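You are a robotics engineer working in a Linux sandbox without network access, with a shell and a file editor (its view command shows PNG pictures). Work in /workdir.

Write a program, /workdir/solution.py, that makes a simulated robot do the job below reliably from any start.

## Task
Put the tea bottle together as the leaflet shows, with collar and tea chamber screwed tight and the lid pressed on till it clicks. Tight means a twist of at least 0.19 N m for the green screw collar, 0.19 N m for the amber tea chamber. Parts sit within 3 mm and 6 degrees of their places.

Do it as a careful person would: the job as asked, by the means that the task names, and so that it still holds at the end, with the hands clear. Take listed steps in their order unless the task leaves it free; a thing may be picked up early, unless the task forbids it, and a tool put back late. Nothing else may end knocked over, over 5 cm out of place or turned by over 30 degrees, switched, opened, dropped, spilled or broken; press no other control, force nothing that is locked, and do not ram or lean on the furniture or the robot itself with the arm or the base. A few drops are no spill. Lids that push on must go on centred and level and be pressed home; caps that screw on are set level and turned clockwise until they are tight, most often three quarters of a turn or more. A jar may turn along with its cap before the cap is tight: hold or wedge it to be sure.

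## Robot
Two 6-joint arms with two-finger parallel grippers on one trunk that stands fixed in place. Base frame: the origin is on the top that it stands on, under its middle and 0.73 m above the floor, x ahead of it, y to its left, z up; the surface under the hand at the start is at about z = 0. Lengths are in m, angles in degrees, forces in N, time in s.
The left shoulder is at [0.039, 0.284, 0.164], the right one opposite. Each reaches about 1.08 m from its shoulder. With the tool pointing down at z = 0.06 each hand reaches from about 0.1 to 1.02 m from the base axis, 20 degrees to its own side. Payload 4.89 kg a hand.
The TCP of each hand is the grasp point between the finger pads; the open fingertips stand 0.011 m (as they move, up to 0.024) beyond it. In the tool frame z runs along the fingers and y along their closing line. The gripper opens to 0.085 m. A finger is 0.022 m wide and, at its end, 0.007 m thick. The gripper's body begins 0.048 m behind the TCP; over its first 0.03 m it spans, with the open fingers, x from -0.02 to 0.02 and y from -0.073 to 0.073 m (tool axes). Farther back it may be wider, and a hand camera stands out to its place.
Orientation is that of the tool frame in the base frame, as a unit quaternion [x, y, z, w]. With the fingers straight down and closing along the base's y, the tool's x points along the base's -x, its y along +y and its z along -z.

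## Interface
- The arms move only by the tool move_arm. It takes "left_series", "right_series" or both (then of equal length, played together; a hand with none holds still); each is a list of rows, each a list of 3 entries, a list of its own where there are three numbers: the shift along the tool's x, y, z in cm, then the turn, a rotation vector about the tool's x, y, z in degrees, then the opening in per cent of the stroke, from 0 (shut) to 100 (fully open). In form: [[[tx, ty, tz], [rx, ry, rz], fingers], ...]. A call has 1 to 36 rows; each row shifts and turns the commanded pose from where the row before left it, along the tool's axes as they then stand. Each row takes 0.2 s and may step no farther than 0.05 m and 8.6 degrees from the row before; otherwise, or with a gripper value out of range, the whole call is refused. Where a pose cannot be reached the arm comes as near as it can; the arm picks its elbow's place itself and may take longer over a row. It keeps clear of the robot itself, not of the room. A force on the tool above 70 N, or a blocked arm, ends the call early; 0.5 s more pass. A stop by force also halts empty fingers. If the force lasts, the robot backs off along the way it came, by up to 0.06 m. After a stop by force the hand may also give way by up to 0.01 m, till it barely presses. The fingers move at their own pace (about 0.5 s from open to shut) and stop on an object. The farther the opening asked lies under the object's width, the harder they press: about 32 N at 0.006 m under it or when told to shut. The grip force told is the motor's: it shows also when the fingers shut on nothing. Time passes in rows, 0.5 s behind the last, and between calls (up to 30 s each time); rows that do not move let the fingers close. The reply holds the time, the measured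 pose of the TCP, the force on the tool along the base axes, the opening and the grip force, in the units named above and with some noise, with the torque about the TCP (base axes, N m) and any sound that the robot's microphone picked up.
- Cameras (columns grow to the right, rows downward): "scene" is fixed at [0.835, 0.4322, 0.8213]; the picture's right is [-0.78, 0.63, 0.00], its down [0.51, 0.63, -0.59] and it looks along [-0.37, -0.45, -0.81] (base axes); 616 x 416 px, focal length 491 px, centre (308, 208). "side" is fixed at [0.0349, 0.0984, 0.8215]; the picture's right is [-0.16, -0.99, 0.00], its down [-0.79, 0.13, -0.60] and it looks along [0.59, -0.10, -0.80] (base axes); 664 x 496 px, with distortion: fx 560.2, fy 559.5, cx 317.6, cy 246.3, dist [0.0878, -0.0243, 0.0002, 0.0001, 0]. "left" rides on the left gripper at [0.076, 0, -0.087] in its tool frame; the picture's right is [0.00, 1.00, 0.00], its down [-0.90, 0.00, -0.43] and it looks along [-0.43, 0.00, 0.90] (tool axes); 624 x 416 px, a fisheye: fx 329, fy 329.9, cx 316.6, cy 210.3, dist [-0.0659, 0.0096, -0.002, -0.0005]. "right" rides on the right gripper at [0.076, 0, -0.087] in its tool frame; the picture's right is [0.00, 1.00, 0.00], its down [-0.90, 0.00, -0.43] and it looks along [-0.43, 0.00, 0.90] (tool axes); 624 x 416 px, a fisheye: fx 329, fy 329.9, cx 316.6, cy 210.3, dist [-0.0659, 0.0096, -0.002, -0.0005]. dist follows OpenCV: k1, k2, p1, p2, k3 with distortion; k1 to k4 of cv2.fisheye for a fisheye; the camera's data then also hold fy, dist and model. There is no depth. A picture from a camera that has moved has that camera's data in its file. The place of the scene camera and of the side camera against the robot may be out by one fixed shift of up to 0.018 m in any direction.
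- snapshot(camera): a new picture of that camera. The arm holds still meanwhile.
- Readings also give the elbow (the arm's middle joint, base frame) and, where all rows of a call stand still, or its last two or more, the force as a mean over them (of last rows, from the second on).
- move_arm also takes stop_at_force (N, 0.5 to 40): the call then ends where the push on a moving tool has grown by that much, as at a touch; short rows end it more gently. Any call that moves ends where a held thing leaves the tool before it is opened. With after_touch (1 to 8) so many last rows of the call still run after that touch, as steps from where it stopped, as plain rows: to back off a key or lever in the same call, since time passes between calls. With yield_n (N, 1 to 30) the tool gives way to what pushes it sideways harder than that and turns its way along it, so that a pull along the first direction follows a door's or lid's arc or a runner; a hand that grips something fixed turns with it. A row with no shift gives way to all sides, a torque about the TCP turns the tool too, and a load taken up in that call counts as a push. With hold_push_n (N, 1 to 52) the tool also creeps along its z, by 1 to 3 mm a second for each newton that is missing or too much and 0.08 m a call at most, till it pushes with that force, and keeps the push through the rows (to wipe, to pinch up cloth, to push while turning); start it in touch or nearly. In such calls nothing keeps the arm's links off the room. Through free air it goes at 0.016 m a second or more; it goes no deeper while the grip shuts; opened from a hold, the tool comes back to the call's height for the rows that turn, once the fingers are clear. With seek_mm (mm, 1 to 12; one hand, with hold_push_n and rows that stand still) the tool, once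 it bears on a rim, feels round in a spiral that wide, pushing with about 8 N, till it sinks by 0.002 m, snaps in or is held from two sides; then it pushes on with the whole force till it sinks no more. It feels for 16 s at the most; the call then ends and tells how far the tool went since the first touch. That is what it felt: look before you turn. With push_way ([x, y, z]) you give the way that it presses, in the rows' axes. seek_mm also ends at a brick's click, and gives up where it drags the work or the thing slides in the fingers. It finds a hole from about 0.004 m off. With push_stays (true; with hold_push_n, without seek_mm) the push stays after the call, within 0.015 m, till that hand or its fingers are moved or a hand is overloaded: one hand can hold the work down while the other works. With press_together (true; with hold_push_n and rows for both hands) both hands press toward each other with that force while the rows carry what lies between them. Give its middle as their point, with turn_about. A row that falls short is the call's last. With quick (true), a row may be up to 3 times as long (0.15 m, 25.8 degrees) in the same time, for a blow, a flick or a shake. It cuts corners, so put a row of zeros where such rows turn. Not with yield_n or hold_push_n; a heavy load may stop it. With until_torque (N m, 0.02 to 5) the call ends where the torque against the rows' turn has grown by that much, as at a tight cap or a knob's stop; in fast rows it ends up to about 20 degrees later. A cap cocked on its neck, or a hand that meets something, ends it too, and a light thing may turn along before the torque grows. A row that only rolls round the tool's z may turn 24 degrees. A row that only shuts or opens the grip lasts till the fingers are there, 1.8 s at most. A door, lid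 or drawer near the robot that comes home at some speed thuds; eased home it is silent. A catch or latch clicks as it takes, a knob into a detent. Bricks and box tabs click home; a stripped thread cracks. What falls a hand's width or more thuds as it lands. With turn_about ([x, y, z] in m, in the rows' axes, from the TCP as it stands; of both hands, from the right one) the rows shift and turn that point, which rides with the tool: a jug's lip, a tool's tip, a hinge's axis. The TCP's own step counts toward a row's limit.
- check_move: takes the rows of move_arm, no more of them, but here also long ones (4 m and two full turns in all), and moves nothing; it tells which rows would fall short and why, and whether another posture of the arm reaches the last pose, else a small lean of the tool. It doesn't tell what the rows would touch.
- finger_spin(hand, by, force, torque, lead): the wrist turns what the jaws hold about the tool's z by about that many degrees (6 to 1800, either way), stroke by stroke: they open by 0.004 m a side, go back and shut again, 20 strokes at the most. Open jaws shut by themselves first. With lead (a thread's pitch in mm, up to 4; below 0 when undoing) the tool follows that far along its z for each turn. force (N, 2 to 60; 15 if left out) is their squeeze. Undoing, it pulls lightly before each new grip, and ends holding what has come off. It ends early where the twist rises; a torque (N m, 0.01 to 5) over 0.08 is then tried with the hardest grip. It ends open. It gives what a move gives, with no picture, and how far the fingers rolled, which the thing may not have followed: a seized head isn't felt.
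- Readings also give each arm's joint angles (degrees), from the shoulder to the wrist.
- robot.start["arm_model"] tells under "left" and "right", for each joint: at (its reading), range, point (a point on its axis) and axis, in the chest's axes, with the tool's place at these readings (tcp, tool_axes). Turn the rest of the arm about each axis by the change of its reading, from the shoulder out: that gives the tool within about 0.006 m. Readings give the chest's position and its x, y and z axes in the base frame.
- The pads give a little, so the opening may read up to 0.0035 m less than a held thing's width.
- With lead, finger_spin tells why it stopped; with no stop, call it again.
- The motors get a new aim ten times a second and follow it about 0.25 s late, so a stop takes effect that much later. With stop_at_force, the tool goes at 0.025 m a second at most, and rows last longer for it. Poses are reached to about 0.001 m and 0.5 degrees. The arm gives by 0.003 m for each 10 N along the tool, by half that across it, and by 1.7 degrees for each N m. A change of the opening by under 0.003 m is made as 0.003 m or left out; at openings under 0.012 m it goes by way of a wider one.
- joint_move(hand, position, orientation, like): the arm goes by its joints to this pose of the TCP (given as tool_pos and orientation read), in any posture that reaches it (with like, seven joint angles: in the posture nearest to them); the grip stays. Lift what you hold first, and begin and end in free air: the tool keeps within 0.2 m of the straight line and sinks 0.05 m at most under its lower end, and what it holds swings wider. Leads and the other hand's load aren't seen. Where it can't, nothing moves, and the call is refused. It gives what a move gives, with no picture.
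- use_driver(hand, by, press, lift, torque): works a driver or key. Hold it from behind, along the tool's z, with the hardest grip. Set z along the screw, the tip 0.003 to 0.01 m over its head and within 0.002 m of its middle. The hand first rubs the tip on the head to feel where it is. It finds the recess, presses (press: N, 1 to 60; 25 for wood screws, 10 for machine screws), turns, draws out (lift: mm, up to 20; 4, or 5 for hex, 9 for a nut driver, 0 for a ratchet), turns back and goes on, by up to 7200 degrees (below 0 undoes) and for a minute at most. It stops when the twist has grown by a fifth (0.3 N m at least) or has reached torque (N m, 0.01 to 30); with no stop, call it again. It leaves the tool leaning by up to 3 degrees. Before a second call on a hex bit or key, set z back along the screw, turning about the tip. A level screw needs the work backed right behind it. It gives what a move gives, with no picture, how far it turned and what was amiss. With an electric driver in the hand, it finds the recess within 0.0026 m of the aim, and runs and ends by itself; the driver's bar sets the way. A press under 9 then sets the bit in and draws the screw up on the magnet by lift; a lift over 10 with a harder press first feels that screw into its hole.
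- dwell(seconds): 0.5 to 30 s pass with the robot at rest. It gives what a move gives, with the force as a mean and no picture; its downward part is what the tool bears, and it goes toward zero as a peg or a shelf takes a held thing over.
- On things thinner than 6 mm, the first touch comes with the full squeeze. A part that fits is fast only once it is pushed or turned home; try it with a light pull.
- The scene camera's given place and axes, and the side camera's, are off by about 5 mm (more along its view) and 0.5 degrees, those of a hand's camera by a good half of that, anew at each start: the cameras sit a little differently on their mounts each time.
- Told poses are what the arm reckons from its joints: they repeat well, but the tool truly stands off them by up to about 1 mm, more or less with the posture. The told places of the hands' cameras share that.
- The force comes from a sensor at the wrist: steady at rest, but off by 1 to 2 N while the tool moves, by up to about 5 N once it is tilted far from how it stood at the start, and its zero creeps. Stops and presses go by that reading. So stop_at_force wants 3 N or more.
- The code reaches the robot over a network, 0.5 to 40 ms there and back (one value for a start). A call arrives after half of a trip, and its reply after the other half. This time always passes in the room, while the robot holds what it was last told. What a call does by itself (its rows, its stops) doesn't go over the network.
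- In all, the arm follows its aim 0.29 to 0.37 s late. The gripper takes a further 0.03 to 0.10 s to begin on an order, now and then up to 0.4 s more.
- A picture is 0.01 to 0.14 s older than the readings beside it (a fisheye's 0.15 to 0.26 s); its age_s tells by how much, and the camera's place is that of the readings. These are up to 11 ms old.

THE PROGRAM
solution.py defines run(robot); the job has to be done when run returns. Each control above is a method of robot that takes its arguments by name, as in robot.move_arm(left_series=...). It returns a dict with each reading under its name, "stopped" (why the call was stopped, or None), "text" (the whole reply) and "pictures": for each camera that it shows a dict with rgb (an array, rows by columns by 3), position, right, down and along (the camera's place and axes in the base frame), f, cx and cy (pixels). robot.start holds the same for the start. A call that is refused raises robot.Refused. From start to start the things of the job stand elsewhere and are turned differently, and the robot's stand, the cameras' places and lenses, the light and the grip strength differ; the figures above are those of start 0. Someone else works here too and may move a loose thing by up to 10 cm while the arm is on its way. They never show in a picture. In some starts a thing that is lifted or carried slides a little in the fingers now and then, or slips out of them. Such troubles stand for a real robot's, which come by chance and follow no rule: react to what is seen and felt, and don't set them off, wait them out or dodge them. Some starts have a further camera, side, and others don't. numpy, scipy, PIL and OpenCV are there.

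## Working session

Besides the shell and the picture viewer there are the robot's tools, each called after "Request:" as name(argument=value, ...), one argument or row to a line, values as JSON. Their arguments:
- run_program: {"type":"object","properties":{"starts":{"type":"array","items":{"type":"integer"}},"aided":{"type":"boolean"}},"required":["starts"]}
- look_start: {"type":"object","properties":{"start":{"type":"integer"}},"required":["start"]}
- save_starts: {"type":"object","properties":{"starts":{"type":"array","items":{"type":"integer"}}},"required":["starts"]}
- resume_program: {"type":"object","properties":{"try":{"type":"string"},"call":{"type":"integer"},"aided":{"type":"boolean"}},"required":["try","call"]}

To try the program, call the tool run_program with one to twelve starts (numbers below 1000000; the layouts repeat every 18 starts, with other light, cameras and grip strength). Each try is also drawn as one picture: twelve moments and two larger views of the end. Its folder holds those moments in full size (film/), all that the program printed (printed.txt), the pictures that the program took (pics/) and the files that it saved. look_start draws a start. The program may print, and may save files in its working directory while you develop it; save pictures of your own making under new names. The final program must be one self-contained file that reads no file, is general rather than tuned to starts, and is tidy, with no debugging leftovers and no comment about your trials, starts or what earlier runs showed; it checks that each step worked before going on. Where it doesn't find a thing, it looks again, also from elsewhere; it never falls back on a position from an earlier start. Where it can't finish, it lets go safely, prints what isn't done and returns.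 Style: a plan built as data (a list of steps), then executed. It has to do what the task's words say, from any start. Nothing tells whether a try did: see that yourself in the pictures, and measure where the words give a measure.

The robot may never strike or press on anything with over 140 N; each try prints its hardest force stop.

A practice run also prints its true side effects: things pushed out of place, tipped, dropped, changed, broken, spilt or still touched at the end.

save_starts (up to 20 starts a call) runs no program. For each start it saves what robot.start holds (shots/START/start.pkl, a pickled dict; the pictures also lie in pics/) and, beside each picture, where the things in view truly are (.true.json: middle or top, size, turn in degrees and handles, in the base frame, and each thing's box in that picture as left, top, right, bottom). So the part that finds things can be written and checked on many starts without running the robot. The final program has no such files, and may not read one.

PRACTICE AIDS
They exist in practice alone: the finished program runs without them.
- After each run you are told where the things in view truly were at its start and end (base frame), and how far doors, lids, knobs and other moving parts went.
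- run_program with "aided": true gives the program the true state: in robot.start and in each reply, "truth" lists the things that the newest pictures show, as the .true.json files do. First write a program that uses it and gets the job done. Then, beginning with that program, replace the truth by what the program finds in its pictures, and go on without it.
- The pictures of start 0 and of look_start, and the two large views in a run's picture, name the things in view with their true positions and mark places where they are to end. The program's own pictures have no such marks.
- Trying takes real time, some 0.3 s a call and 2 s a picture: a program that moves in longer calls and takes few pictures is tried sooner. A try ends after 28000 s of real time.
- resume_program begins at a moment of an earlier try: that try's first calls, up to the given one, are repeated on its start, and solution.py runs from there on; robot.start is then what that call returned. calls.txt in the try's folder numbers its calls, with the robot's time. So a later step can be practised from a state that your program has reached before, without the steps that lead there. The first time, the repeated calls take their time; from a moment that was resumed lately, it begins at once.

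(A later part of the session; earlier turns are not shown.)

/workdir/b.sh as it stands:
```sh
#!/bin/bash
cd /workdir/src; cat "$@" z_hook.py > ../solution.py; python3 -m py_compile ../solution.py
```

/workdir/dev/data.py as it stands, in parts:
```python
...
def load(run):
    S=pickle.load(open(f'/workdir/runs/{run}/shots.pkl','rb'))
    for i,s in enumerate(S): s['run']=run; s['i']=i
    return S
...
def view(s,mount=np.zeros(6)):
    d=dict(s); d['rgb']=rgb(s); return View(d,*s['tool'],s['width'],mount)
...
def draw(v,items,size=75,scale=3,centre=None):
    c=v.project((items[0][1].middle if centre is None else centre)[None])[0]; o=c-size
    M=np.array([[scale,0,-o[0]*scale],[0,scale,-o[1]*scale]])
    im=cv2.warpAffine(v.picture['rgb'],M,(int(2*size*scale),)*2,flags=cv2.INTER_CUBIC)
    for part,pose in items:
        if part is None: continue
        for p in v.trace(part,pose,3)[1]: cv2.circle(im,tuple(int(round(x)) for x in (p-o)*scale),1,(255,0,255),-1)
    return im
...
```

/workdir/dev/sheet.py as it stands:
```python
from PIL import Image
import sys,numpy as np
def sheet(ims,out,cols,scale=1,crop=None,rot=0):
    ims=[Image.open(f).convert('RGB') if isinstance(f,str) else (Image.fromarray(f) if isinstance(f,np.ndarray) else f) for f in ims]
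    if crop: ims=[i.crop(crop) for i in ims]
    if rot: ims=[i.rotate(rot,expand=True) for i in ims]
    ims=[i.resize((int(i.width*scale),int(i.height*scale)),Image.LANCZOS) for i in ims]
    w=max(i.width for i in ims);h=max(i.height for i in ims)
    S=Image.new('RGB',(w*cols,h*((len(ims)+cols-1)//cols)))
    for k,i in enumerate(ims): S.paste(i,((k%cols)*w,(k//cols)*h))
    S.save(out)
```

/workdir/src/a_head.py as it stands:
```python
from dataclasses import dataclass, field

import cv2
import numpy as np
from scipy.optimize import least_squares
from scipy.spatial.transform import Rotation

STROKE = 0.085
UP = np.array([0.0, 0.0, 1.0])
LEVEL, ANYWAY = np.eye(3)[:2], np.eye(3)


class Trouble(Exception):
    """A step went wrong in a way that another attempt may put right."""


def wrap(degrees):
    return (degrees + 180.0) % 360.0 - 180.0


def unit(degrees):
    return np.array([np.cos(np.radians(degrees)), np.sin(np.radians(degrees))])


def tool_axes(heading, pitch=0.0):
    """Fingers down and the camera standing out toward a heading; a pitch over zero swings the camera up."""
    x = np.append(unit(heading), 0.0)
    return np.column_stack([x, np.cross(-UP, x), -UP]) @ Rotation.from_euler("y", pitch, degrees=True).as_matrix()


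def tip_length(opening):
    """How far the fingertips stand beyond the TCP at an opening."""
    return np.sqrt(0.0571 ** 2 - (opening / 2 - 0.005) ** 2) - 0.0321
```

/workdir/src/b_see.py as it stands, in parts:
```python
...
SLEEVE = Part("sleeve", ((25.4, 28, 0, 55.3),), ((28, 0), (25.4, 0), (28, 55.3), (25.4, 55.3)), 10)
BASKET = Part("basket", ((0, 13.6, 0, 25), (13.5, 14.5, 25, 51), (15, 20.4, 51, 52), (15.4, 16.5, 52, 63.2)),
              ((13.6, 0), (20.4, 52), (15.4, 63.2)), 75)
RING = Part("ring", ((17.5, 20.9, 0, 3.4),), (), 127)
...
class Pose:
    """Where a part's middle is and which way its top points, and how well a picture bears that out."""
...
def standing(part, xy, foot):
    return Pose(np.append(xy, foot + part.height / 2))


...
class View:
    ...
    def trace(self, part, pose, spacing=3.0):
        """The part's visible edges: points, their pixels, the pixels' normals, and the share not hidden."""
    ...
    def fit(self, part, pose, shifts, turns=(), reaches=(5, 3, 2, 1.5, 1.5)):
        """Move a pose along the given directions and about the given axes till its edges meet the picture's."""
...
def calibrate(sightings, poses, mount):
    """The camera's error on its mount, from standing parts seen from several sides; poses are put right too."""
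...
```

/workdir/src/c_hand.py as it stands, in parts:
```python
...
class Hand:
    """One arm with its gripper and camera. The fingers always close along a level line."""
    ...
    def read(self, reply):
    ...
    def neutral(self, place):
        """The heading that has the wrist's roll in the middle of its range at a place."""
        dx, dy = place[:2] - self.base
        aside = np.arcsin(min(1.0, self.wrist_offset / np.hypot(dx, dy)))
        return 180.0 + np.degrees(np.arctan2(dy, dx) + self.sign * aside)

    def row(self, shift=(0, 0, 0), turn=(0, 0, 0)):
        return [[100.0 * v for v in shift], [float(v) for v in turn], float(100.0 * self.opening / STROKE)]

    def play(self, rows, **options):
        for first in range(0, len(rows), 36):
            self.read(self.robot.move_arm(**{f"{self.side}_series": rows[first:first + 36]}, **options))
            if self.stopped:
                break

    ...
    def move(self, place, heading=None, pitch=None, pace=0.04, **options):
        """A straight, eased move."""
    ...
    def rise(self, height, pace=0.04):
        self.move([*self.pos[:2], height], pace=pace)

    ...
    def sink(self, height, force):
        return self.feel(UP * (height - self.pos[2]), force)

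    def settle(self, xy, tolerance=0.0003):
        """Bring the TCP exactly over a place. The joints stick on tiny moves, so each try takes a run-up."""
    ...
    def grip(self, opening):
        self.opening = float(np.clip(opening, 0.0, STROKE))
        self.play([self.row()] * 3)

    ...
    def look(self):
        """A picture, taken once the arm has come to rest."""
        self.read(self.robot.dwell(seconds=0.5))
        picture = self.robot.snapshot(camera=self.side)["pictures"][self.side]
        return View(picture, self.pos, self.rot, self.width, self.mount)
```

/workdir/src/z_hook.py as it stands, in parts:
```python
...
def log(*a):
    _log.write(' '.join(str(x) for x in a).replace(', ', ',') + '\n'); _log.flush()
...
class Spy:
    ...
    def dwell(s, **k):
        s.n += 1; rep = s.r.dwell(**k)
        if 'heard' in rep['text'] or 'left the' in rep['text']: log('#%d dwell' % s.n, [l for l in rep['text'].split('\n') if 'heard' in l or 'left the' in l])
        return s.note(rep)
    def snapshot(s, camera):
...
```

```bash
cd /workdir && cat runs/009_start6/log.txt | cut -c1-200; cat runs/010_start6/log.txt | cut -c1-200 | head -50; grep -B8 -m1 'TRUTH orange' runs/005_start0/printed.txt | cut -c1-200; grep -n ring runs/007_start0/printed.txt | cut -c1-150
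```

```text
t3.9 left go [ 0.6089 -0.0974  0.25  ] | p [0.6087,-0.0975,0.2499] z [-0.375 -0.645 -0.666] F [-0.3,-0.5,0.2] T [0.04,-0.08,0.05] w 0.0851 gf 0.0 
t5.7 left go [ 0.6089 -0.0974  0.0848] | p [0.6094,-0.0974,0.085] z [-0.374 -0.645 -0.666] F [-1.0,-0.5,0.9] T [0.11,-0.19,0.11] w 0.0851 gf 0.1 
t8.0 right go [ 0.571 -0.163  0.2  ] | p [0.571,-0.1627,0.1998] z [ 0.002  0.004 -1.   ] F [0.4,0.2,0.6] T [-0.03,0.05,0.01] w 0.0851 gf 0.0 
t9.5 right go [ 0.571 -0.163  0.06 ] | p [0.5701,-0.164,0.0605] z [-0.003 -0.002 -1.   ] F [-0.1,-0.5,0.8] T [0.06,-0.03,0.03] w 0.0521 gf 0.1 
t10.4 right go [ 0.571  -0.163   0.0367] | p [0.5716,-0.1631,0.0368] z [-0.003 -0.002 -1.   ] F [-0.2,-0.4,0.7] T [0.04,-0.02,0.01] w 0.0521 gf 0.2 
t12.1 right grip 45.88235294117647  | p [0.5715,-0.163,0.0367] z [-0.003 -0.002 -1.   ] F [-0.2,-0.5,0.7] T [0.06,-0.03,0.01] w 0.0403 gf 4.0 
   TRUTH orange seal ring [0.572,-0.163,0.021] yaw 77.0 tilt 2 [0.018,0.024] 
   TRUTH grey tea bottle tray [0.514,-0.189,0.012] yaw 78.0 tilt 0 [0.0,0.023] 
t14.1 right up | p [0.5714,-0.1631,0.039] z [-0.003 -0.002 -1.   ] F [0.0,-0.3,0.7] T [0.03,-0.01,0.01] w 0.0403 gf 3.6 
   TRUTH orange seal ring [0.571,-0.163,0.023] yaw 77.0 tilt 2 [0.021,0.026] 
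   TRUTH grey tea bottle tray [0.514,-0.189,0.012] yaw 78.0 tilt 0 [0.0,0.023] 
t16.0 right up | p [0.5715,-0.1631,0.0423] z [-0.003 -0.002 -1.   ] F [0.3,-0.4,0.7] T [0.04,0.03,0.02] w 0.0403 gf 3.2 
   TRUTH orange seal ring [0.571,-0.163,0.023] yaw 77.0 tilt 3 [0.02,0.026] 
   TRUTH grey tea bottle tray [0.514,-0.189,0.012] yaw 78.0 tilt 0 [0.0,0.023] 
t17.4 right up | p [0.5714,-0.1634,0.0445] z [-0.003 -0.002 -1.   ] F [0.1,-0.3,0.3] T [0.03,0.02,-0.01] w 0.04 gf 2.8 stopped in row 6 (right hand): the held thing left the tool; the commanded pose i
   TRUTH orange seal ring [0.571,-0.163,0.024] yaw 77.0 tilt 2 [0.021,0.027] 
   TRUTH grey tea bottle tray [0.514,-0.189,0.012] yaw 78.0 tilt 0 [0.0,0.023] 
t19.3 right up | p [0.5714,-0.1631,0.0474] z [-0.003 -0.002 -1.   ] F [-0.7,-0.1,0.3] T [0.0,-0.1,0.0] w 0.0392 gf 0.0 
   TRUTH orange seal ring [0.571,-0.163,0.021] yaw 77.0 tilt 0 [0.019,0.023] 
   TRUTH grey tea bottle tray [0.514,-0.189,0.012] yaw 78.0 tilt 0 [0.0,0.023] 
t4.0 left go [ 0.6089 -0.0974  0.25  ] | p [0.6087,-0.0974,0.2497] z [-0.369 -0.643 -0.671] F [-0.8,-0.3,0.7] T [0.08,-0.16,0.1] w 0.0851 gf 0.0 
t5.5 left go [ 0.6089 -0.0974  0.0898] | p [0.6088,-0.0975,0.09] z [-0.373 -0.647 -0.665] F [-0.1,-0.3,0.2] T [0.03,-0.06,0.04] w 0.0851 gf 0.1 
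t7.8 right go [ 0.571 -0.163  0.2  ] | p [0.5711,-0.163,0.2003] z [ 0.003  0.002 -1.   ] F [0.0,-0.2,0.4] T [0.02,-0.01,0.01] w 0.0851 gf 0.0 
TRY 0.0415 0.009 0.002
t9.3 right go [ 0.571 -0.163  0.06 ] | p [0.5704,-0.163,0.0596] z [-0.001 -0.003 -1.   ] F [0.4,0.6,0.4] T [-0.1,0.06,0.02] w 0.0521 gf 0.0 
t10.6 right go [ 0.571  -0.163   0.0317] | p [0.5707,-0.1636,0.0317] z [-0.002 -0.004 -1.   ] F [0.5,-0.1,0.5] T [0.01,0.06,0.02] w 0.0521 gf 0.0 
t12.3 right grip 48.8235294117647  | p [0.5707,-0.1636,0.0317] z [-0.002 -0.004 -1.   ] F [0.5,0.2,0.6] T [-0.04,0.07,0.03] w 0.0412 gf 0.1 
   TRUTH orange seal ring [0.571,-0.163,0.021] yaw 78.0 tilt 0 [0.019,0.023] 
t15.0 right up | p [0.5707,-0.1632,0.0516] z [-0.002 -0.004 -1.   ] F [0.3,-0.3,0.1] T [0.04,0.05,0.01] w 0.0412 gf 0.1 
   TRUTH orange seal ring [0.571,-0.163,0.021] yaw 78.0 tilt 0 [0.019,0.023] 
t16.7 right grip 61.17647058823529  | p [0.5707,-0.1632,0.0516] z [-0.002 -0.004 -1.   ] F [0.3,-0.4,0.0] T [0.05,0.04,0.0] w 0.0521 gf 0.0 
   TRUTH orange seal ring [0.571,-0.163,0.021] yaw 78.0 tilt 0 [0.019,0.023] 
TRY 0.0405 0.009 0.002
t17.6 right go [ 0.571 -0.163  0.06 ] | p [0.5703,-0.1631,0.0595] z [ 0.003  0.002 -1.   ] F [-0.4,-0.4,-0.2] T [0.04,-0.06,0.0] w 0.0521 gf 0.1 
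t18.9 right go [ 0.571  -0.163   0.0317] | p [0.5719,-0.163,0.0317] z [-0.008  0.002 -1.   ] F [0.0,0.6,0.6] T [-0.11,0.01,0.04] w 0.0521 gf 0.0 
t20.6 right grip 47.647058823529406  | p [0.5719,-0.163,0.0316] z [-0.008  0.002 -1.   ] F [0.0,0.6,0.5] T [-0.11,0.01,0.03] w 0.04 gf 0.1 
   TRUTH orange seal ring [0.571,-0.163,0.021] yaw 76.0 tilt 0 [0.019,0.023] 
t23.4 right up | p [0.5714,-0.163,0.0521] z [-0.008  0.002 -1.   ] F [-0.2,0.4,-0.1] T [-0.07,-0.02,0.01] w 0.04 gf 0.0 
   TRUTH orange seal ring [0.571,-0.163,0.034] yaw 75.0 tilt 0 [0.032,0.036] 
t26.9 right dwell | p [0.5714,-0.163,0.0521] z [-0.008  0.002 -1.   ] F [0.1,0.6,-0.1] T [-0.09,0.01,0.0] w 0.04 gf 0.1 
   TRUTH orange seal ring [0.571,-0.163,0.034] yaw 75.0 tilt 0 [0.032,0.036] 
t28.2 right go [ 0.5714 -0.163   0.0401] | p [0.572,-0.1635,0.0399] z [ 0.005  0.003 -1.   ] F [-0.5,0.1,1.1] T [0.05,-0.02,0.02] w 0.0403 gf 0.1 
t29.9 right grip 61.17647058823529  | p [0.572,-0.1635,0.0399] z [ 0.005  0.003 -1.   ] F [-0.3,-0.3,0.6] T [0.03,-0.04,0.02] w 0.0524 gf 0.0 
   TRUTH orange seal ring [0.572,-0.163,0.021] yaw 76.0 tilt 0 [0.019,0.023] 
TRY 0.0405 0.009 0.02
t30.8 right go [ 0.571 -0.163  0.06 ] | p [0.5708,-0.1628,0.0599] z [-0.001 -0.003 -1.   ] F [-0.4,-0.1,-0.2] T [0.0,-0.05,-0.01] w 0.0524 gf 0.0 
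t32.1 right go [ 0.571  -0.163   0.0317] | p [0.5712,-0.1627,0.0321] z [-0.003 -0.002 -1.   ] F [0.4,0.6,0.6] T [-0.1,0.05,0.02] w 0.0524 gf 0.0 
t33.9 right grip 47.647058823529406  | p [0.5712,-0.1627,0.032] z [-0.003 -0.002 -1.   ] F [0.2,0.4,0.5] T [-0.06,0.04,0.02] w 0.0403 gf 0.2 
   TRUTH orange seal ring [0.571,-0.163,0.021] yaw 75.0 tilt 0 [0.019,0.023] 
t34.8 right up | p [0.5708,-0.1627,0.0516] z [-0.003 -0.002 -1.   ] F [-0.4,0.0,0.6] T [-0.02,-0.03,0.0] w 0.0403 gf 0.1 
   TRUTH orange seal ring [0.571,-0.162,0.021] yaw 75.0 tilt 0 [0.019,0.023] 
t36.5 right grip 61.17647058823529  | p [0.5708,-0.1627,0.0516] z [-0.003 -0.002 -1.   ] F [-0.4,0.1,0.8] T [-0.02,-0.04,-0.01] w 0.0524 gf 0.0 
   TRUTH orange seal ring [0.571,-0.162,0.021] yaw 75.0 tilt 0 [0.019,0.023] 
TRY 0.039 0.009 0.02
t37.4 right go [ 0.571 -0.163  0.06 ] | p [0.5713,-0.1631,0.0602] z [ 0.004  0.005 -1.   ] F [0.0,0.1,0.0] T [-0.02,0.01,0.0] w 0.0524 gf 0.0 
t38.7 right go [ 0.571  -0.163   0.0317] | p [0.5715,-0.163,0.0321] z [-0.004 -0.005 -1.   ] F [-0.4,-0.1,0.7] T [0.01,-0.03,0.04] w 0.0524 gf 0.1 
t40.4 right grip 45.88235294117647  | p [0.5715,-0.163,0.0321] z [-0.004 -0.005 -1.   ] F [-0.1,0.1,0.5] T [-0.02,-0.02,0.04] w 0.04 gf 2.0 
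   TRUTH orange seal ring [0.571,-0.163,0.021] yaw 75.0 tilt 2 [0.018,0.024] 
t41.3 right up | p [0.5709,-0.1631,0.0522] z [-0.004 -0.005 -1.   ] F [0.1,0.1,-0.3] T [-0.02,0.02,0.0] w 0.0395 gf 1.2 
   TRUTH orange seal ring [0.571,-0.163,0.036] yaw 75.0 tilt 2 [0.034,0.039] 
t44.9 right dwell | p [0.571,-0.1631,0.0523] z [-0.004 -0.005 -1.   ] F [-0.2,-0.1,-0.2] T [0.01,-0.03,0.0] w 0.0392 gf 0.0 
   TRUTH orange seal ring [0.571,-0.163,0.021] yaw 75.0 tilt 0 [0.019,0.023] 
t45.8 right go [ 0.571  -0.1631  0.0533] | p [0.5712,-0.1629,0.0533] z [ 0.003  0.002 -1.   ] F [-0.4,-0.3,0.1] T [0.04,-0.05,0.0] w 0.0392 gf 0.1 
t47.5 right grip 61.17647058823529  | p [0.5712,-0.1629,0.0533] z [ 0.003  0.002 -1.   ] F [-0.6,-0.3,0.1] T [0.04,-0.08,-0.01] w 0.0524 gf 0.0 
   TRUTH orange seal ring [0.571,-0.163,0.021] yaw 75.0 tilt 0 [0.019,0.023] 
TRY 0.039 0.009 0.002
t48.4 right go [ 0.571 -0.163  0.06 ] | p [0.5711,-0.163,0.0592] z [ 0.003  0.002 -1.   ] F [-0.1,0.9,0.2] T [-0.14,-0.02,0.0] w 0.0524 gf 0.0 
t49.7 right go [ 0.571  -0.163   0.0317] | p [0.5711,-0.1632,0.0322] z [-0.003 -0.002 -1.   ] F [0.1,-0.6,0.8] T [0.08,0.02,0.03] w 0.0524 gf 0.0 
t51.4 right grip 45.88235294117647  | p [0.5711,-0.1631,0.0321] z [-0.003 -0.002 -1.   ] F [0.5,-0.5,0.8] T [0.06,0.07,0.03] w 0.04 gf 2.4 
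   TRUTH orange seal ring [0.571,-0.163,0.021] yaw 75.0 tilt 1 [0.018,0.023] 
   TRUTH tea bottle body [0.488, -0.027, 0.063] yaw 102.0 tilt 0 [0.0, 0.125] 
   TRUTH steel strainer basket [0.488, -0.027, 0.107] yaw -178.0 tilt 0 [0.075, 0.138] 
t48.8 right go [ 0.578 -0.154  0.2  ] | p [0.5777, -0.1544, 0.2005] z [-0.002  0.004 -1.   ] F [0.1, -0.1, 0.7] T [-0.01, 0.0, 0.01] w 0.05 gf 0.1 
t50.3 right go [ 0.578  -0.154   0.0407] | p [0.5786, -0.1553, 0.041] z [ 0.    -0.006 -1.   ] F [0.0, 0.0, 0.4] T [0.0, 0.01, 0.01] w 0.056 gf 0.0 
t52.0 right grip 50.58823529411763  | p [0.5784, -0.1554, 0.0408] z [ 0.    -0.006 -1.   ] F [-0.1, 0.1, 0.8] T [0.0, -0.01, -0.01] w 0.0428 gf 0.1 
t53.5 right grip 47.05882352941176  | p [0.5784, -0.1552, 0.0409] z [ 0.    -0.006 -1.   ] F [-0.3, 0.1, 0.8] T [-0.01, -0.02, 0.0] w 0.0415 gf 3.4 
t55.0 right grip 43.52941176470588  | p [0.5784, -0.1552, 0.041] z [ 0.    -0.006 -1.   ] F [-0.6, 0.3, 0.9] T [-0.03, -0.07, 0.0] w 0.0415 gf 19.8 
t56.0 right go [ 0.578 -0.154  0.07 ] | p [0.5776, -0.1537, 0.0649] z [ 0.002 -0.006 -1.   ] F [-0.4, 0.6, -0.2] T [-0.08, -0.03, -0.01] w 0.0372 gf 0.1 stopped in row 3 (right hand): the held thing l
   TRUTH orange seal ring [0.578, -0.157, 0.02] yaw 97.0 tilt 18 [0.012, 0.029] 
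20:   TRUTH orange seal ring [0.578, -0.154, 0.023] yaw 92.0 tilt 8 [0.018, 0.028] 
22:   TRUTH orange seal ring [0.578, -0.155, 0.021] yaw 92.0 tilt 5 [0.017, 0.025] 
25:   TRUTH orange seal ring [0.578, -0.155, 0.021] yaw 92.0 tilt 5 [0.017, 0.025] 
28:   TRUTH orange seal ring [0.578, -0.155, 0.021] yaw 92.0 tilt 5 [0.017, 0.025] 
33:   TRUTH orange seal ring [0.578, -0.155, 0.021] yaw 92.0 tilt 5 [0.017, 0.025] 
```

```bash
cd /workdir && cat > src/x4.py <<'E'


def run(robot):
    def T(n): return np.array(robot.T(n)['centre'])
    for s in ('left', 'right'): robot.snapshot(camera=s)
    h = Hand(robot, 'left' if T('ring')[1] > 0 else 'right')
    r = T('ring'); n0 = h.neutral(r)
    h.move([*r[:2], 0.25], n0, 0); views = [h.look()]
    for d in (-120, 120, 0):
        h.move([*r[:2], 0.115], n0 + d, 0); views.append(h.look())
    r = T('ring')
    poses = {RING: Pose(np.array([*r[:2], 0.0213])), BASKET: standing(BASKET, T('basket')[:2], 0.007), SLEEVE: standing(SLEEVE, T('sleeve')[:2], 0.007)}
    sight = [(v, p) for v in views for p in poses if v.trace(p, poses[p])[3] > 0.8]
    for k in range(2): h.mount = calibrate(sight, poses, h.mount)
    home = poses[RING].middle.copy(); log('mount', h.mount, 'ring', home)
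    def see(tag, guess=None):
        robot.tag = tag; v = h.look(); g = T('ring') if guess is None else guess
        p = v.fit(RING, Pose(g.copy()), ANYWAY, LEVEL, (8, 6, 4, 3, 2, 1.5, 1.5))
        log('SEE t%.1f' % robot.last['clock'], tag, 'tool', np.round((p.middle - h.pos) @ h.rot * 1000, 1), 'up %.1f' % (1000 * (p.middle - home)[2]), 'tilt %.1f' % (p.tilt), 'w', h.width, 'gf', h.squeeze, 'F', h.force)
        return p
    for w, deep, lift in ((0.030, 0.012, 0.004), (0.0, 0.012, 0.004), (0.036, 0.012, 0.004), (0.039, 0.012, 0.004), (0.040, 0.012, 0.004), (0.039, 0.0095, 0.004), (0.030, 0.012, 0.010), (0.039, 0.012, 0.010)):
        log('=====', w, deep, lift)
        h.opening = 0.052; h.move([*home[:2], 0.062], n0, 0)
        p = see('over')
        if p.tilt > 6 or abs(p.middle[2] - home[2]) > 0.003: break
        h.move([*home[:2], 0.0213 - deep + tip_length(0.041)]); h.settle(home[:2], 0.0002)
        h.grip(w); see('grip')
        h.play([h.row((0, 0, -lift))]); log('SEE lifted', h.width, h.squeeze, h.force, h.stopped)
        for k in range(5):
            p = see('wait')
            if p.middle[2] < home[2] + 0.001 and k: break
        h.grip(0.052)
E
./b.sh a_head.py b_see.py c_hand.py x4.py
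```

```text
(no output)
```

Request:
run_program(
  starts=[3],
  aided=true,
)

```text
start 3: the program ran to its end; ended at 64 s after 63 calls; force stops 0; side effects: tb seal is still touched; picture: runs/020_start3/film.png
truly, at the start (base frame, m): tea bottle body middle [0.186, 0.005, 0.063], turned -65.0 degrees; teal grip sleeve middle [0.264, 0.227, 0.034], turned -100.0 degrees; steel strainer basket middle [0.251, 0.152, 0.038], turned -100.0 degrees; orange seal ring middle [0.153, 0.169, 0.021], turned -100.0 degrees; steel sieve disc middle [0.124, -0.231, 0.022], turned -89.0 degrees; green screw collar middle [0.122, -0.155, 0.028], turned -89.0 degrees; amber tea chamber middle [0.222, -0.153, 0.037], turned -89.0 degrees; tea bottle lid middle [0.224, -0.229, 0.015], turned -89.0 degrees; tea bottle leaflet middle [0.526, 0.037, 0.133], turned -101.0 degrees
truly, at the end (base frame, m): tea bottle body middle [0.186, 0.005, 0.063], turned -65.0 degrees; teal grip sleeve middle [0.263, 0.228, 0.034], turned -99.0 degrees; steel strainer basket middle [0.25, 0.153, 0.038], turned -99.0 degrees; orange seal ring middle [0.161, 0.193, 0.061], turned -51.0 degrees; steel sieve disc middle [0.124, -0.231, 0.022], turned -89.0 degrees; green screw collar middle [0.122, -0.155, 0.028], turned -89.0 degrees; amber tea chamber middle [0.222, -0.153, 0.037], turned -89.0 degrees; tea bottle lid middle [0.224, -0.229, 0.015], turned -89.0 degrees; grey tea bottle tray middle [0.207, 0.198, 0.012], turned -99.0 degrees; cream tea bottle tray middle [0.173, -0.192, 0.007], turned -89.0 degrees; tea bottle leaflet middle [0.526, 0.037, 0.133], turned -101.0 degrees; yellow t-shirt middle [0.383, 0.535, 0.011], its own corners (two of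 the hem, then the upper outer ends) [[0.493, 0.563, 0.013], [0.492, 0.487, 0.008], [0.413, 0.469, 0.009], [0.413, 0.598, 0.011]], the middle of its top edge [0.495, 0.54, 0.009], 28% lying open
```

```bash
cd /workdir; for r in $(ls -d runs/020*); do echo $r; grep 'SEE\|=====\|mount\|Trace\|Error' $r/log.txt | cut -c1-170; done
```

```text
runs/020_start3
mount [ 0.0013  0.0021 -0.0005 -0.0002  0.0002 -0.0003] ring [0.1521 0.1687 0.0213]
===== 0.03 0.012 0.004
SEE t26.7 over tool [-1.1 -0.2 40.7] up -0.7 tilt 1.9 w 0.0525 gf 0.0 F [-0.2 -0.4  0. ]
SEE t32.7 grip tool [-1.  -0.1 11.9] up -0.6 tilt 1.7 w 0.0413 gf 32.1 F [-0.2 -0.2  0.4]
SEE lifted 0.037 19.6 [-0.4 -0.1 -2.3] None
SEE t34.6 wait tool [ 2.5  0.4 -6.9] up 21.5 tilt 11.6 w 0.037 gf 25.9 F [-0.8 -0.5 -1.2]
SEE t35.7 wait tool [ 1.8  0.4 -6.1] up 20.8 tilt 10.1 w 0.037 gf 25.7 F [-0.1 -0.3 -2.8]
SEE t36.7 wait tool [ 2.8  0.4 -7.4] up 22.0 tilt 11.3 w 0.037 gf 25.7 F [ 0.1 -0.4 -3.6]
SEE t37.8 wait tool [ 0.8  0.9 -3.4] up 18.0 tilt 6.7 w 0.037 gf 26.5 F [-0.4  0.1 -3.6]
SEE t38.9 wait tool [ 0.9  0.6 -2.1] up 16.7 tilt 8.8 w 0.037 gf 26.6 F [ 0.   0.  -3.1]
===== 0.0 0.012 0.004
SEE t42.3 over tool [-0.2 -0.8 40.6] up -0.4 tilt 1.8 w 0.0525 gf 0.1 F [ 0.  -0.1 -1.1]
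SEE t53.4 grip tool [-1.   0.1 12.2] up -0.8 tilt 1.0 w 0.0413 gf 32.3 F [ 0.1 -0.1 -0.3]
SEE lifted 0.037 32.5 [-0.3 -0.2 -2.1] None
SEE t56.0 wait tool [10.3  7.4 -8.3] up 22.9 tilt 8.1 w 0.037 gf 32.3 F [ 0.  -0.1 -2.9]
SEE t57.0 wait tool [10.1  7.9 -8.2] up 22.7 tilt 11.0 w 0.037 gf 32.8 F [-1.1 -0.6 -1. ]
SEE t58.1 wait tool [10.2  7.7 -8. ] up 22.7 tilt 11.2 w 0.037 gf 33.5 F [ 0.3 -0.3 -3.4]
SEE t59.2 wait tool [10.1  7.7 -8. ] up 22.6 tilt 10.2 w 0.037 gf 33.1 F [ 0.3 -0.6 -2.8]
SEE t60.2 wait tool [ 9.9  7.5 -7.3] up 22.0 tilt 6.8 w 0.037 gf 32.9 F [ 0.   0.  -2.5]
===== 0.036 0.012 0.004
SEE t63.6 over tool [ 5.7 25.5  4.6] up 36.5 tilt 11.6 w 0.0521 gf 0.0 F [-0.4 -0.2 -1.1]
```

```bash
cd /workdir/dev && grep -v SEE ../runs/020_start3/log.txt | sed -n '/=====/,$p' | cut -c1-150 | head -60; cat > t1.py <<'E'
from data import *
S=load('020_start3')
ims=[]
for i in (7,8,12,14,15,20):
    s=S[i]; v=view(s); p=Pose(s['tool'][0])
    ims.append(draw(v,[(None,p)],size=130,scale=1.7))
sheet(ims,'../v/a.png',3)
E
python3 t1.py
```

```text
===== 0.03 0.012 0.004
#15 t26 L n4 | 152.1 169.2 61.3 h140 l0.2 F[-0.1,-0.4,0.1] T0.00 c52.0 w52.5 g0.1 
#17 snap left [6] over
#18 t28 L n1 | 152.1 169.0 32.5 h140 l0.5 F[0.1,-0.2,-0.1] T0.01 c52.0 w52.5 g0.2 
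#19 t29 L n3 | 152.3 168.0 32.4 h140 l0.3 F[0.0,-0.2,-0.2] T0.01 c52.0 w52.5 g0.2 
#20 t30 L n3 | 152.2 168.8 32.4 h140 l0.3 F[0.0,-0.5,0.1] T0.01 c52.0 w52.5 g0.0 
#21 t32 L n3 | 152.1 168.8 32.6 h140 l0.5 F[-0.5,-0.3,0.3] T0.01 c30.0 w41.3 g31.6 
#23 snap left [7] grip
#24 t34 L n1 | 152.0 168.8 36.1 h140 l0.3 F[-0.4,-0.1,-2.3] T0.01 c30.0 w37.0 g19.6 
     ~ ring [0.152,0.169,0.041] tilt 14 yaw -95.0
     ~ ring [0.152,0.169,0.039] tilt 14 yaw -95.0
#26 snap left [8] wait
#28 snap left [9] wait
#30 snap left [10] wait
     ~ ring [0.152,0.169,0.037] tilt 14 yaw -95.0
#32 snap left [11] wait
#34 snap left [12] wait
#35 t40 L n3 | 151.7 168.9 36.9 h140 l0.4 F[-0.1,0.0,-0.5] T0.00 c52.0 w52.5 g0.1 
     ~ ring [0.152,0.168,0.021] tilt 0 yaw -95.0
===== 0.0 0.012 0.004
#36 t41 L n1 | 152.5 169.2 61.6 h140 l0.3 F[0.0,0.1,-1.0] T-0.01 c52.0 w52.5 g0.0 
#38 snap left [13] over
#39 t43 L n1 | 152.2 168.2 32.3 h140 l0.2 F[0.1,0.0,-0.3] T0.02 c52.0 w52.5 g0.1 
#40 t44 L n3 | 152.2 168.1 32.4 h140 l0.3 F[-0.1,-0.4,-0.1] T0.01 c52.0 w52.5 g0.0 
#41 t46 L n3 | 152.4 168.3 32.3 h140 l0.3 F[0.1,-0.4,-0.4] T0.01 c52.0 w52.5 g0.0 
#42 t47 L n3 | 151.3 168.8 32.6 h140 l0.3 F[-0.1,-0.5,-0.6] T0.01 c52.0 w52.5 g0.0 
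#43 t48 L n3 | 152.3 168.6 32.5 h140 l0.3 F[-0.5,-0.5,-0.5] T0.01 c52.0 w52.5 g0.0 
#44 t50 L n3 | 152.5 168.5 32.4 h140 l0.3 F[-0.1,0.0,-0.3] T0.01 c52.0 w52.5 g0.1 
#45 t51 L n3 | 151.4 168.8 32.7 h140 l0.3 F[-0.5,-0.1,-0.4] T0.01 c52.0 w52.5 g0.0 
#46 t52 L n3 | 151.2 168.9 32.7 h140 l0.2 F[-0.2,-0.1,-0.3] T0.01 c0.0 w41.3 g33.2 
#48 snap left [14] grip
#49 t55 L n1 | 152.0 168.8 35.7 h140 l0.2 F[-0.3,-0.2,-2.1] T-0.03 c0.0 w37.0 g32.5 
     ~ ring [0.151,0.179,0.04] tilt 56 yaw -81.0
#51 snap left [15] wait
#53 snap left [16] wait
#55 snap left [17] wait
#57 snap left [18] wait
#59 snap left [19] wait
#60 t62 L n3 | 151.9 168.9 36.0 h141 l0.3 F[-0.2,0.2,-0.6] T0.00 c52.0 w52.5 g0.1 
     ~ ring [0.154,0.186,0.041] tilt 54 yaw -81.0
===== 0.036 0.012 0.004
#61 t63 L n1 | 151.9 169.1 62.3 h140 l0.4 F[-0.4,-0.2,-1.1] T0.00 c52.0 w52.1 g0.1 
     ~ ring [0.161,0.193,0.061] tilt 89 yaw -51.0
#63 snap left [20] over
cpu 1
```

View /workdir/v/a.png

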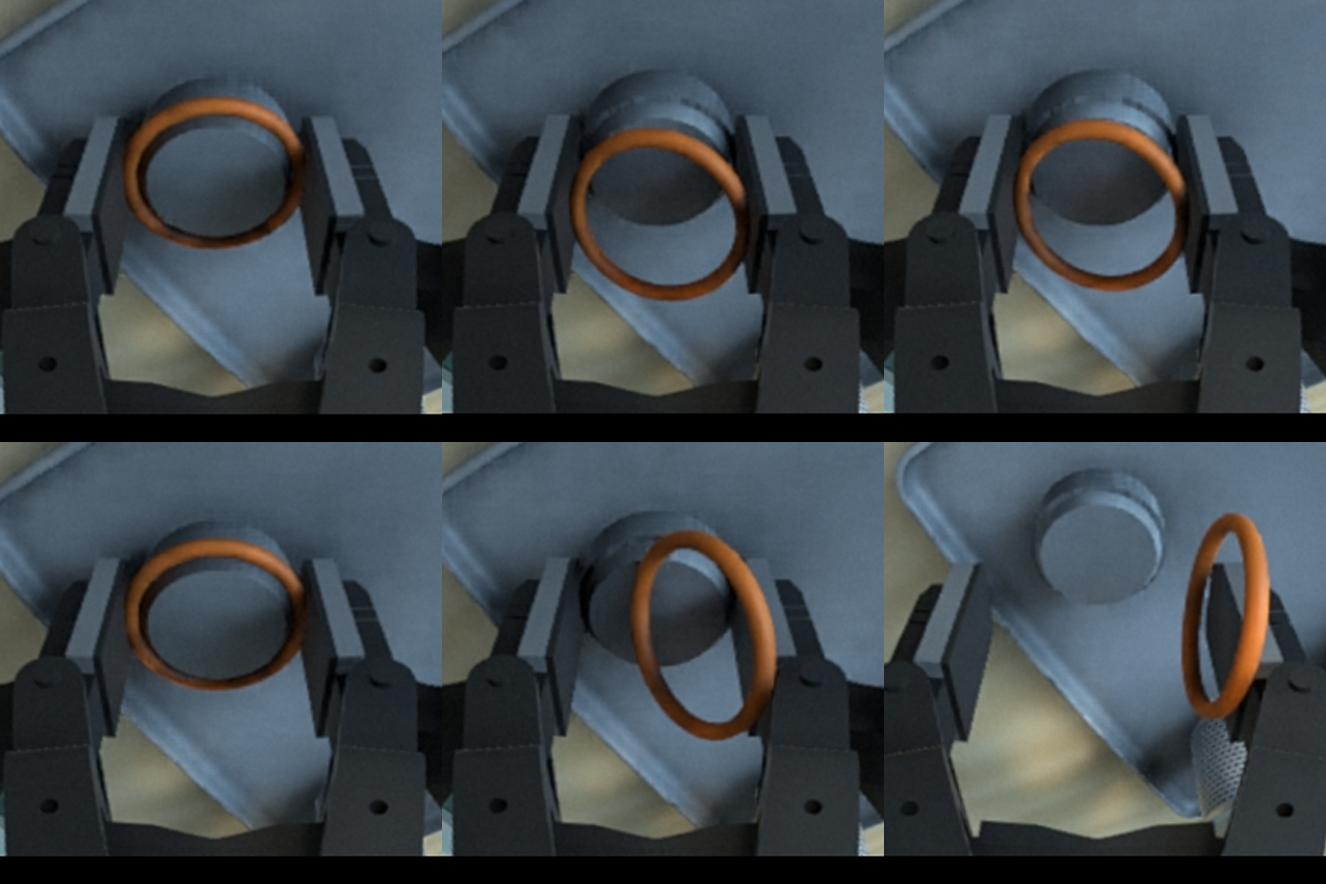

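```bash
cd /workdir && python3 - <<'E'
s=open('src/x4.py').read()
head=s[:s.index("    for w, deep, lift in")]
open('src/x5.py','w').write(head+'''    rng = np.random.default_rng(1)
    w = 0.042; deep = 0.009
    h.opening = 0.048; h.move([*home[:2], 0.062], n0, 0)
    for trial in range(30):
        h.move([*home[:2], 0.0213 - deep + tip_length(0.041)]); h.settle(home[:2], 0.0003)
        h.grip(w); g = [h.squeeze]
        for k in range(2): h.read(robot.dwell(seconds=0.5)); g.append(h.squeeze)
        w_read = h.width
        h.play([h.row((0, 0, -0.0025))] * 2); t0 = robot.last['clock']
        seq = []
        for k in range(10):
            seq.append('%d/%d/%.1f' % (round(T('ring')[2] * 1000), robot.T('ring')['tilt'], h.squeeze))
            if T('ring')[2] < 0.0225 and k > 1: break
            h.read(robot.dwell(seconds=0.5 if k < 4 else 2))
        log('SEE cmd %.2f w %.1f' % (w * 1000, w_read * 1000), g, ' '.join(seq))
        h.grip(0.048)
        if robot.T('ring')['tilt'] > 3 or np.linalg.norm(T('ring') - home) > 0.003: break
        w += -0.00025 * rng.uniform(.3, 1) if np.mean(g) < 1.6 else 0.0007
''')
E
./b.sh a_head.py b_see.py c_hand.py x5.py
```

```text
(no output)
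```

Request:
run_program(
  starts=[3,0],
  aided=true,
)

```text
start 3: the program ran to its end; ended at 510 s after 329 calls; force stops 0; side effects: none; picture: runs/021_start3/film.png
truly, at the start (base frame, m): tea bottle body middle [0.186, 0.005, 0.063], turned -65.0 degrees; teal grip sleeve middle [0.264, 0.227, 0.034], turned -100.0 degrees; steel strainer basket middle [0.251, 0.152, 0.038], turned -100.0 degrees; orange seal ring middle [0.153, 0.169, 0.021], turned -100.0 degrees; steel sieve disc middle [0.124, -0.231, 0.022], turned -89.0 degrees; green screw collar middle [0.122, -0.155, 0.028], turned -89.0 degrees; amber tea chamber middle [0.222, -0.153, 0.037], turned -89.0 degrees; tea bottle lid middle [0.224, -0.229, 0.015], turned -89.0 degrees; tea bottle leaflet middle [0.526, 0.037, 0.133], turned -101.0 degrees
truly, at the end (base frame, m): tea bottle body middle [0.186, 0.005, 0.063], turned -65.0 degrees; teal grip sleeve middle [0.264, 0.226, 0.034], turned -99.0 degrees; steel strainer basket middle [0.252, 0.152, 0.038], turned -99.0 degrees; orange seal ring middle [0.154, 0.167, 0.021], turned -97.0 degrees; steel sieve disc middle [0.124, -0.231, 0.022], turned -89.0 degrees; green screw collar middle [0.122, -0.155, 0.028], turned -89.0 degrees; amber tea chamber middle [0.222, -0.153, 0.037], turned -89.0 degrees; tea bottle lid middle [0.224, -0.229, 0.015], turned -89.0 degrees; grey tea bottle tray middle [0.209, 0.197, 0.012], turned -99.0 degrees; cream tea bottle tray middle [0.173, -0.192, 0.007], turned -89.0 degrees; tea bottle leaflet middle [0.526, 0.037, 0.133], turned -101.0 degrees; yellow t-shirt middle [0.383, 0.535, 0.011], its own corners (two of the hem, then the upper outer ends) [[0.493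, 0.563, 0.013], [0.492, 0.487, 0.008], [0.413, 0.469, 0.009], [0.413, 0.598, 0.011]], the middle of its top edge [0.495, 0.54, 0.009], 28% lying open

start 0: the program ran to its end; ended at 242 s after 177 calls; force stops 0; side effects: none; picture: runs/021_start0/film.png
truly, at the start (base frame, m): tea bottle body middle [0.488, -0.027, 0.063], turned 101.0 degrees; teal grip sleeve middle [0.481, -0.234, 0.034], turned 92.0 degrees; steel strainer basket middle [0.478, -0.158, 0.038], turned 92.0 degrees; orange seal ring middle [0.578, -0.154, 0.021], turned 92.0 degrees; steel sieve disc middle [0.548, 0.235, 0.022], turned 94.0 degrees; green screw collar middle [0.553, 0.159, 0.028], turned 94.0 degrees; amber tea chamber middle [0.453, 0.152, 0.037], turned 94.0 degrees; tea bottle lid middle [0.448, 0.228, 0.015], turned 94.0 degrees; grey tea bottle tray middle [0.529, -0.194, 0.012], turned 92.0 degrees; cream tea bottle tray middle [0.5, 0.194, 0.007], turned 94.0 degrees
truly, at the end (base frame, m): tea bottle body middle [0.488, -0.027, 0.063], turned 101.0 degrees; teal grip sleeve middle [0.481, -0.234, 0.034], turned 92.0 degrees; steel strainer basket middle [0.478, -0.158, 0.038], turned 92.0 degrees; orange seal ring middle [0.579, -0.153, 0.021], turned 94.0 degrees; steel sieve disc middle [0.548, 0.235, 0.022], turned 94.0 degrees; green screw collar middle [0.553, 0.159, 0.028], turned 94.0 degrees; amber tea chamber middle [0.453, 0.152, 0.037], turned 94.0 degrees; tea bottle lid middle [0.448, 0.228, 0.015], turned 94.0 degrees; grey tea bottle tray middle [0.529, -0.194, 0.012], turned 92.0 degrees; cream tea bottle tray middle [0.5, 0.194, 0.007], turned 94.0 degrees; tea bottle leaflet middle [0.201, 0.077, 0.133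], turned 92.0 degrees
```

```bash
cd /workdir; for r in $(ls -d runs/021*); do echo $r; grep 'SEE\|=====\|Trace\|Error' $r/log.txt | cut -c5-170 | sort -r; done
```

```text
runs/021_start0
cmd 42.00 w 42.0 [0.0,0.1,0.1] 21/0/0.0 21/0/0.0 21/0/0.1
cmd 41.84 w 42.0 [0.1,0.0,0.1] 21/0/0.0 21/0/0.1 21/0/0.1
cmd 41.59 w 42.0 [0.0,0.1,0.0] 21/0/0.1 21/0/0.1 21/0/0.1
cmd 41.49 w 41.3 [0.0,0.0,0.1] 21/0/0.0 21/0/0.0 21/0/0.1
cmd 41.25 w 41.3 [0.1,0.1,0.1] 21/0/0.0 21/0/0.1 21/0/0.0
cmd 41.14 w 40.8 [0.1,0.4,0.3] 25/0/0.1 25/0/0.7 25/0/0.1 25/0/1.2 25/0/0.4 25/0/0.2 25/0/0.3 25/0/0.0 25/0/0.1 25/0/0.6
cmd 41.12 w 41.3 [0.2,0.0,0.0] 21/0/0.1 21/0/0.0 21/0/0.0
cmd 41.06 w 40.8 [0.1,0.1,0.0] 24/0/0.0 24/0/0.1 24/0/0.0 24/0/0.1 24/0/0.1 24/0/0.0 24/0/0.1 24/0/0.1 24/0/0.1 24/0/0.1
cmd 40.97 w 41.3 [0.0,0.2,0.1] 21/0/0.1 21/0/0.1 21/0/0.2
cmd 40.85 w 40.8 [0.2,0.1,0.0] 23/8/0.1 23/8/0.6 23/8/0.1 23/8/0.3 23/8/0.2 23/8/0.2 23/8/0.5 23/8/0.0 23/8/0.0 23/8/0.6
cmd 40.75 w 41.3 [0.0,0.1,0.1] 21/0/0.1 21/0/0.0 21/0/0.1
cmd 40.61 w 41.3 [0.1,0.1,0.0] 21/0/0.0 21/0/0.1 21/0/0.1
cmd 40.44 w 40.8 [1.8,1.9,2.1] 23/1/1.7 23/1/2.2 23/1/2.3 23/1/2.0 23/1/2.4 23/1/2.3 23/1/1.7 23/1/2.1 23/1/1.9 23/1/1.4
runs/021_start3
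cmd 42.00 w 42.2 [0.1,0.0,0.1] 21/0/0.0 21/0/0.0 21/0/0.1
cmd 41.84 w 42.2 [0.1,0.1,0.1] 21/0/0.1 21/0/0.0 21/0/0.1
cmd 41.59 w 41.6 [0.2,0.2,0.7] 26/0/0.2 26/0/0.2 26/0/0.4 26/0/0.3 26/0/0.3 26/0/0.0 26/0/0.7 26/0/0.4 26/0/0.6 26/0/0.1
cmd 41.49 w 41.6 [0.3,0.1,0.2] 25/0/0.5 25/0/0.1 25/0/0.3 25/0/0.0 25/0/0.0 25/0/0.1 25/0/0.3 25/0/0.2 25/0/0.3 25/0/0.4
cmd 41.45 w 41.6 [0.8,0.9,0.9] 25/3/1.0 25/3/0.3 25/3/0.7 25/3/0.4 25/3/0.7 25/3/0.3 25/3/0.7 25/3/0.3 25/3/1.2 25/3/0.6
cmd 41.45 w 41.6 [0.4,0.3,0.2] 25/0/0.3 25/0/0.4 25/0/0.9 25/0/0.9 25/0/0.4 25/0/0.2 25/0/0.1 25/0/0.6 25/0/0.5 25/0/0.6
cmd 41.38 w 41.6 [0.7,0.4,0.1] 25/1/0.6 25/1/0.1 25/1/0.1 25/1/0.1 25/1/0.8 25/1/0.3 25/1/0.4 25/1/0.5 25/1/0.2 25/1/0.5
cmd 41.31 w 41.6 [0.2,0.6,0.6] 26/1/0.4 26/1/0.1 26/1/0.4 26/1/0.4 26/1/0.6 26/1/0.0 26/1/0.2 26/1/0.1 26/1/0.1 26/1/0.3
cmd 41.25 w 41.6 [0.5,0.3,0.3] 26/1/0.2 26/1/0.1 26/1/0.5 26/1/0.4 26/1/0.2 26/1/0.5 26/1/0.2 26/1/0.2 26/1/0.6 26/1/0.2
cmd 41.25 w 41.6 [0.1,0.0,0.0] 25/0/0.0 25/0/0.0 25/0/0.0 25/0/0.0 25/0/0.1 25/0/0.0 25/0/0.1 25/0/0.1 25/0/0.1 25/0/0.0
cmd 41.14 w 41.6 [0.7,0.1,0.1] 26/0/0.0 25/0/0.1 25/0/0.0 25/0/0.0 25/0/0.1 25/0/0.0 25/0/0.1 25/0/0.1 25/0/0.1 25/0/0.0
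cmd 41.12 w 41.6 [0.1,0.0,0.1] 21/0/0.1 21/0/0.4 21/0/0.2
cmd 41.06 w 41.6 [0.1,0.0,0.0] 24/1/0.4 24/1/0.0 24/1/0.1 24/1/0.0 24/1/0.1 24/1/0.1 24/1/0.3 24/1/0.3 24/1/0.1 24/1/0.4
cmd 41.04 w 41.6 [0.5,0.1,0.1] 26/0/0.0 26/0/0.0 26/0/0.1 26/0/0.0 26/0/0.0 26/0/0.1 26/0/0.0 26/0/0.1 26/0/0.1 26/0/0.2
cmd 40.97 w 41.6 [0.0,0.0,0.1] 22/2/0.2 22/2/0.6 22/2/0.2
cmd 40.91 w 41.6 [0.0,0.0,0.1] 25/0/0.0 25/0/0.0 25/0/0.0 25/0/0.1 25/0/0.1 25/0/0.0 25/0/0.1 25/0/0.1 25/0/0.1 25/0/0.1
cmd 40.85 w 41.6 [0.0,0.0,0.0] 25/0/0.1 25/0/0.0 25/0/0.0 25/0/0.1 25/0/0.0 25/0/0.1 25/0/0.2 25/0/0.0 25/0/0.1 25/0/0.1
cmd 40.75 w 41.6 [2.5,2.4,2.1] 23/1/1.5 23/1/2.3 23/1/2.6 23/1/2.5 23/1/2.4 23/1/2.3 23/1/1.8 23/1/2.5 23/1/2.3 23/1/2.7
cmd 40.75 w 41.6 [2.1,2.5,2.0] 23/1/1.1 23/1/3.0 23/1/2.6 23/1/2.6 23/1/2.1 23/1/2.3 23/1/3.2 23/1/2.5 23/1/2.3 23/1/2.6
cmd 40.68 w 41.6 [1.8,2.5,2.7] 23/2/0.9 23/2/2.5 23/2/2.4 23/2/2.4 23/2/2.4 23/2/2.8 23/2/2.7 23/2/2.6 23/2/2.5 23/2/2.7
```

```bash
cd /workdir && python3 - <<'E'
s=open('src/x4.py').read()
head=s[:s.index("    for w, deep, lift in")]
open('src/x6.py','w').write(head+'''    def st(): return '%d/%d/%.1f' % (round((T('ring')[2] - h.pos[2] + tip_length(.041)) * 1000), robot.T('ring')['tilt'], h.squeeze)
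    w = 0.0417; deep = 0.009
    h.opening = 0.048; h.move([*home[:2], 0.062], n0, 0)
    for trial in range(12):
        h.move([*home[:2], 0.0213 - deep + tip_length(0.041)]); h.settle(home[:2], 0.0003)
        h.grip(w); g = h.squeeze
        if g < 1.5: h.play([h.row((0, 0, -0.003))] * 2)
        log('SEE cmd %.2f' % (w * 1000), g, st(), T('ring'))
        if T('ring')[2] > 0.0245 and robot.T('ring')['tilt'] < 4: break
        h.grip(0.048)
        w += -0.00025 if g < 1.5 else 0.0006
    b = T('body')[:2]
    spot = np.array([0.33, 0.10]) if b[0] < 0.3 else np.array([0.38, -0.12])
    h.rise(0.05, 0.01); log('SEE up', st()); h.rise(0.18, 0.03); log('SEE up', st()); see('high')
    h.move([*b, 0.18], h.neutral(b), pace=0.03); log('SEE over', st()); see('over')
    h.move([*spot, 0.18], h.neutral(spot), pace=0.045); log('SEE over', st()); see('over')
    h.rise(0.032, 0.03); log('SEE down', st()); h.sink(0.02, 3); log('SEE touch', h.pos, st())
    floor = h.pos[2]; h.grip(0.05); h.rise(0.05)
    for w in (0.0405, 0.0395, 0.0385, 0.037, 0.035, 0.041):
        log('=====', w)
        p = see('over'); xy = p.xy
        if p.tilt > 6 or p.score < 0.4: break
        h.opening = 0.048; h.move([*xy, 0.032]); h.settle(xy, 0.0004); h.rise(floor + 0.0006 + tip_length(w) - tip_length(0.041))
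        h.grip(w); seq = [st()]
        h.play([h.row((0, 0, -0.003))] * 4); seq.append(st())
        for k in range(3): h.read(robot.dwell(seconds=1.5)); seq.append(st())
        h.play([h.row((0.02, 0, 0))] * 2 + [h.row((-0.02, 0, 0))] * 2); seq.append(st())
        log('SEE', seq, 'w', h.width); see('held')
        h.rise(floor + 0.002); h.grip(0.05); h.rise(0.05)
''')
E
./b.sh a_head.py b_see.py c_hand.py x6.py
```

```text
(no output)
```

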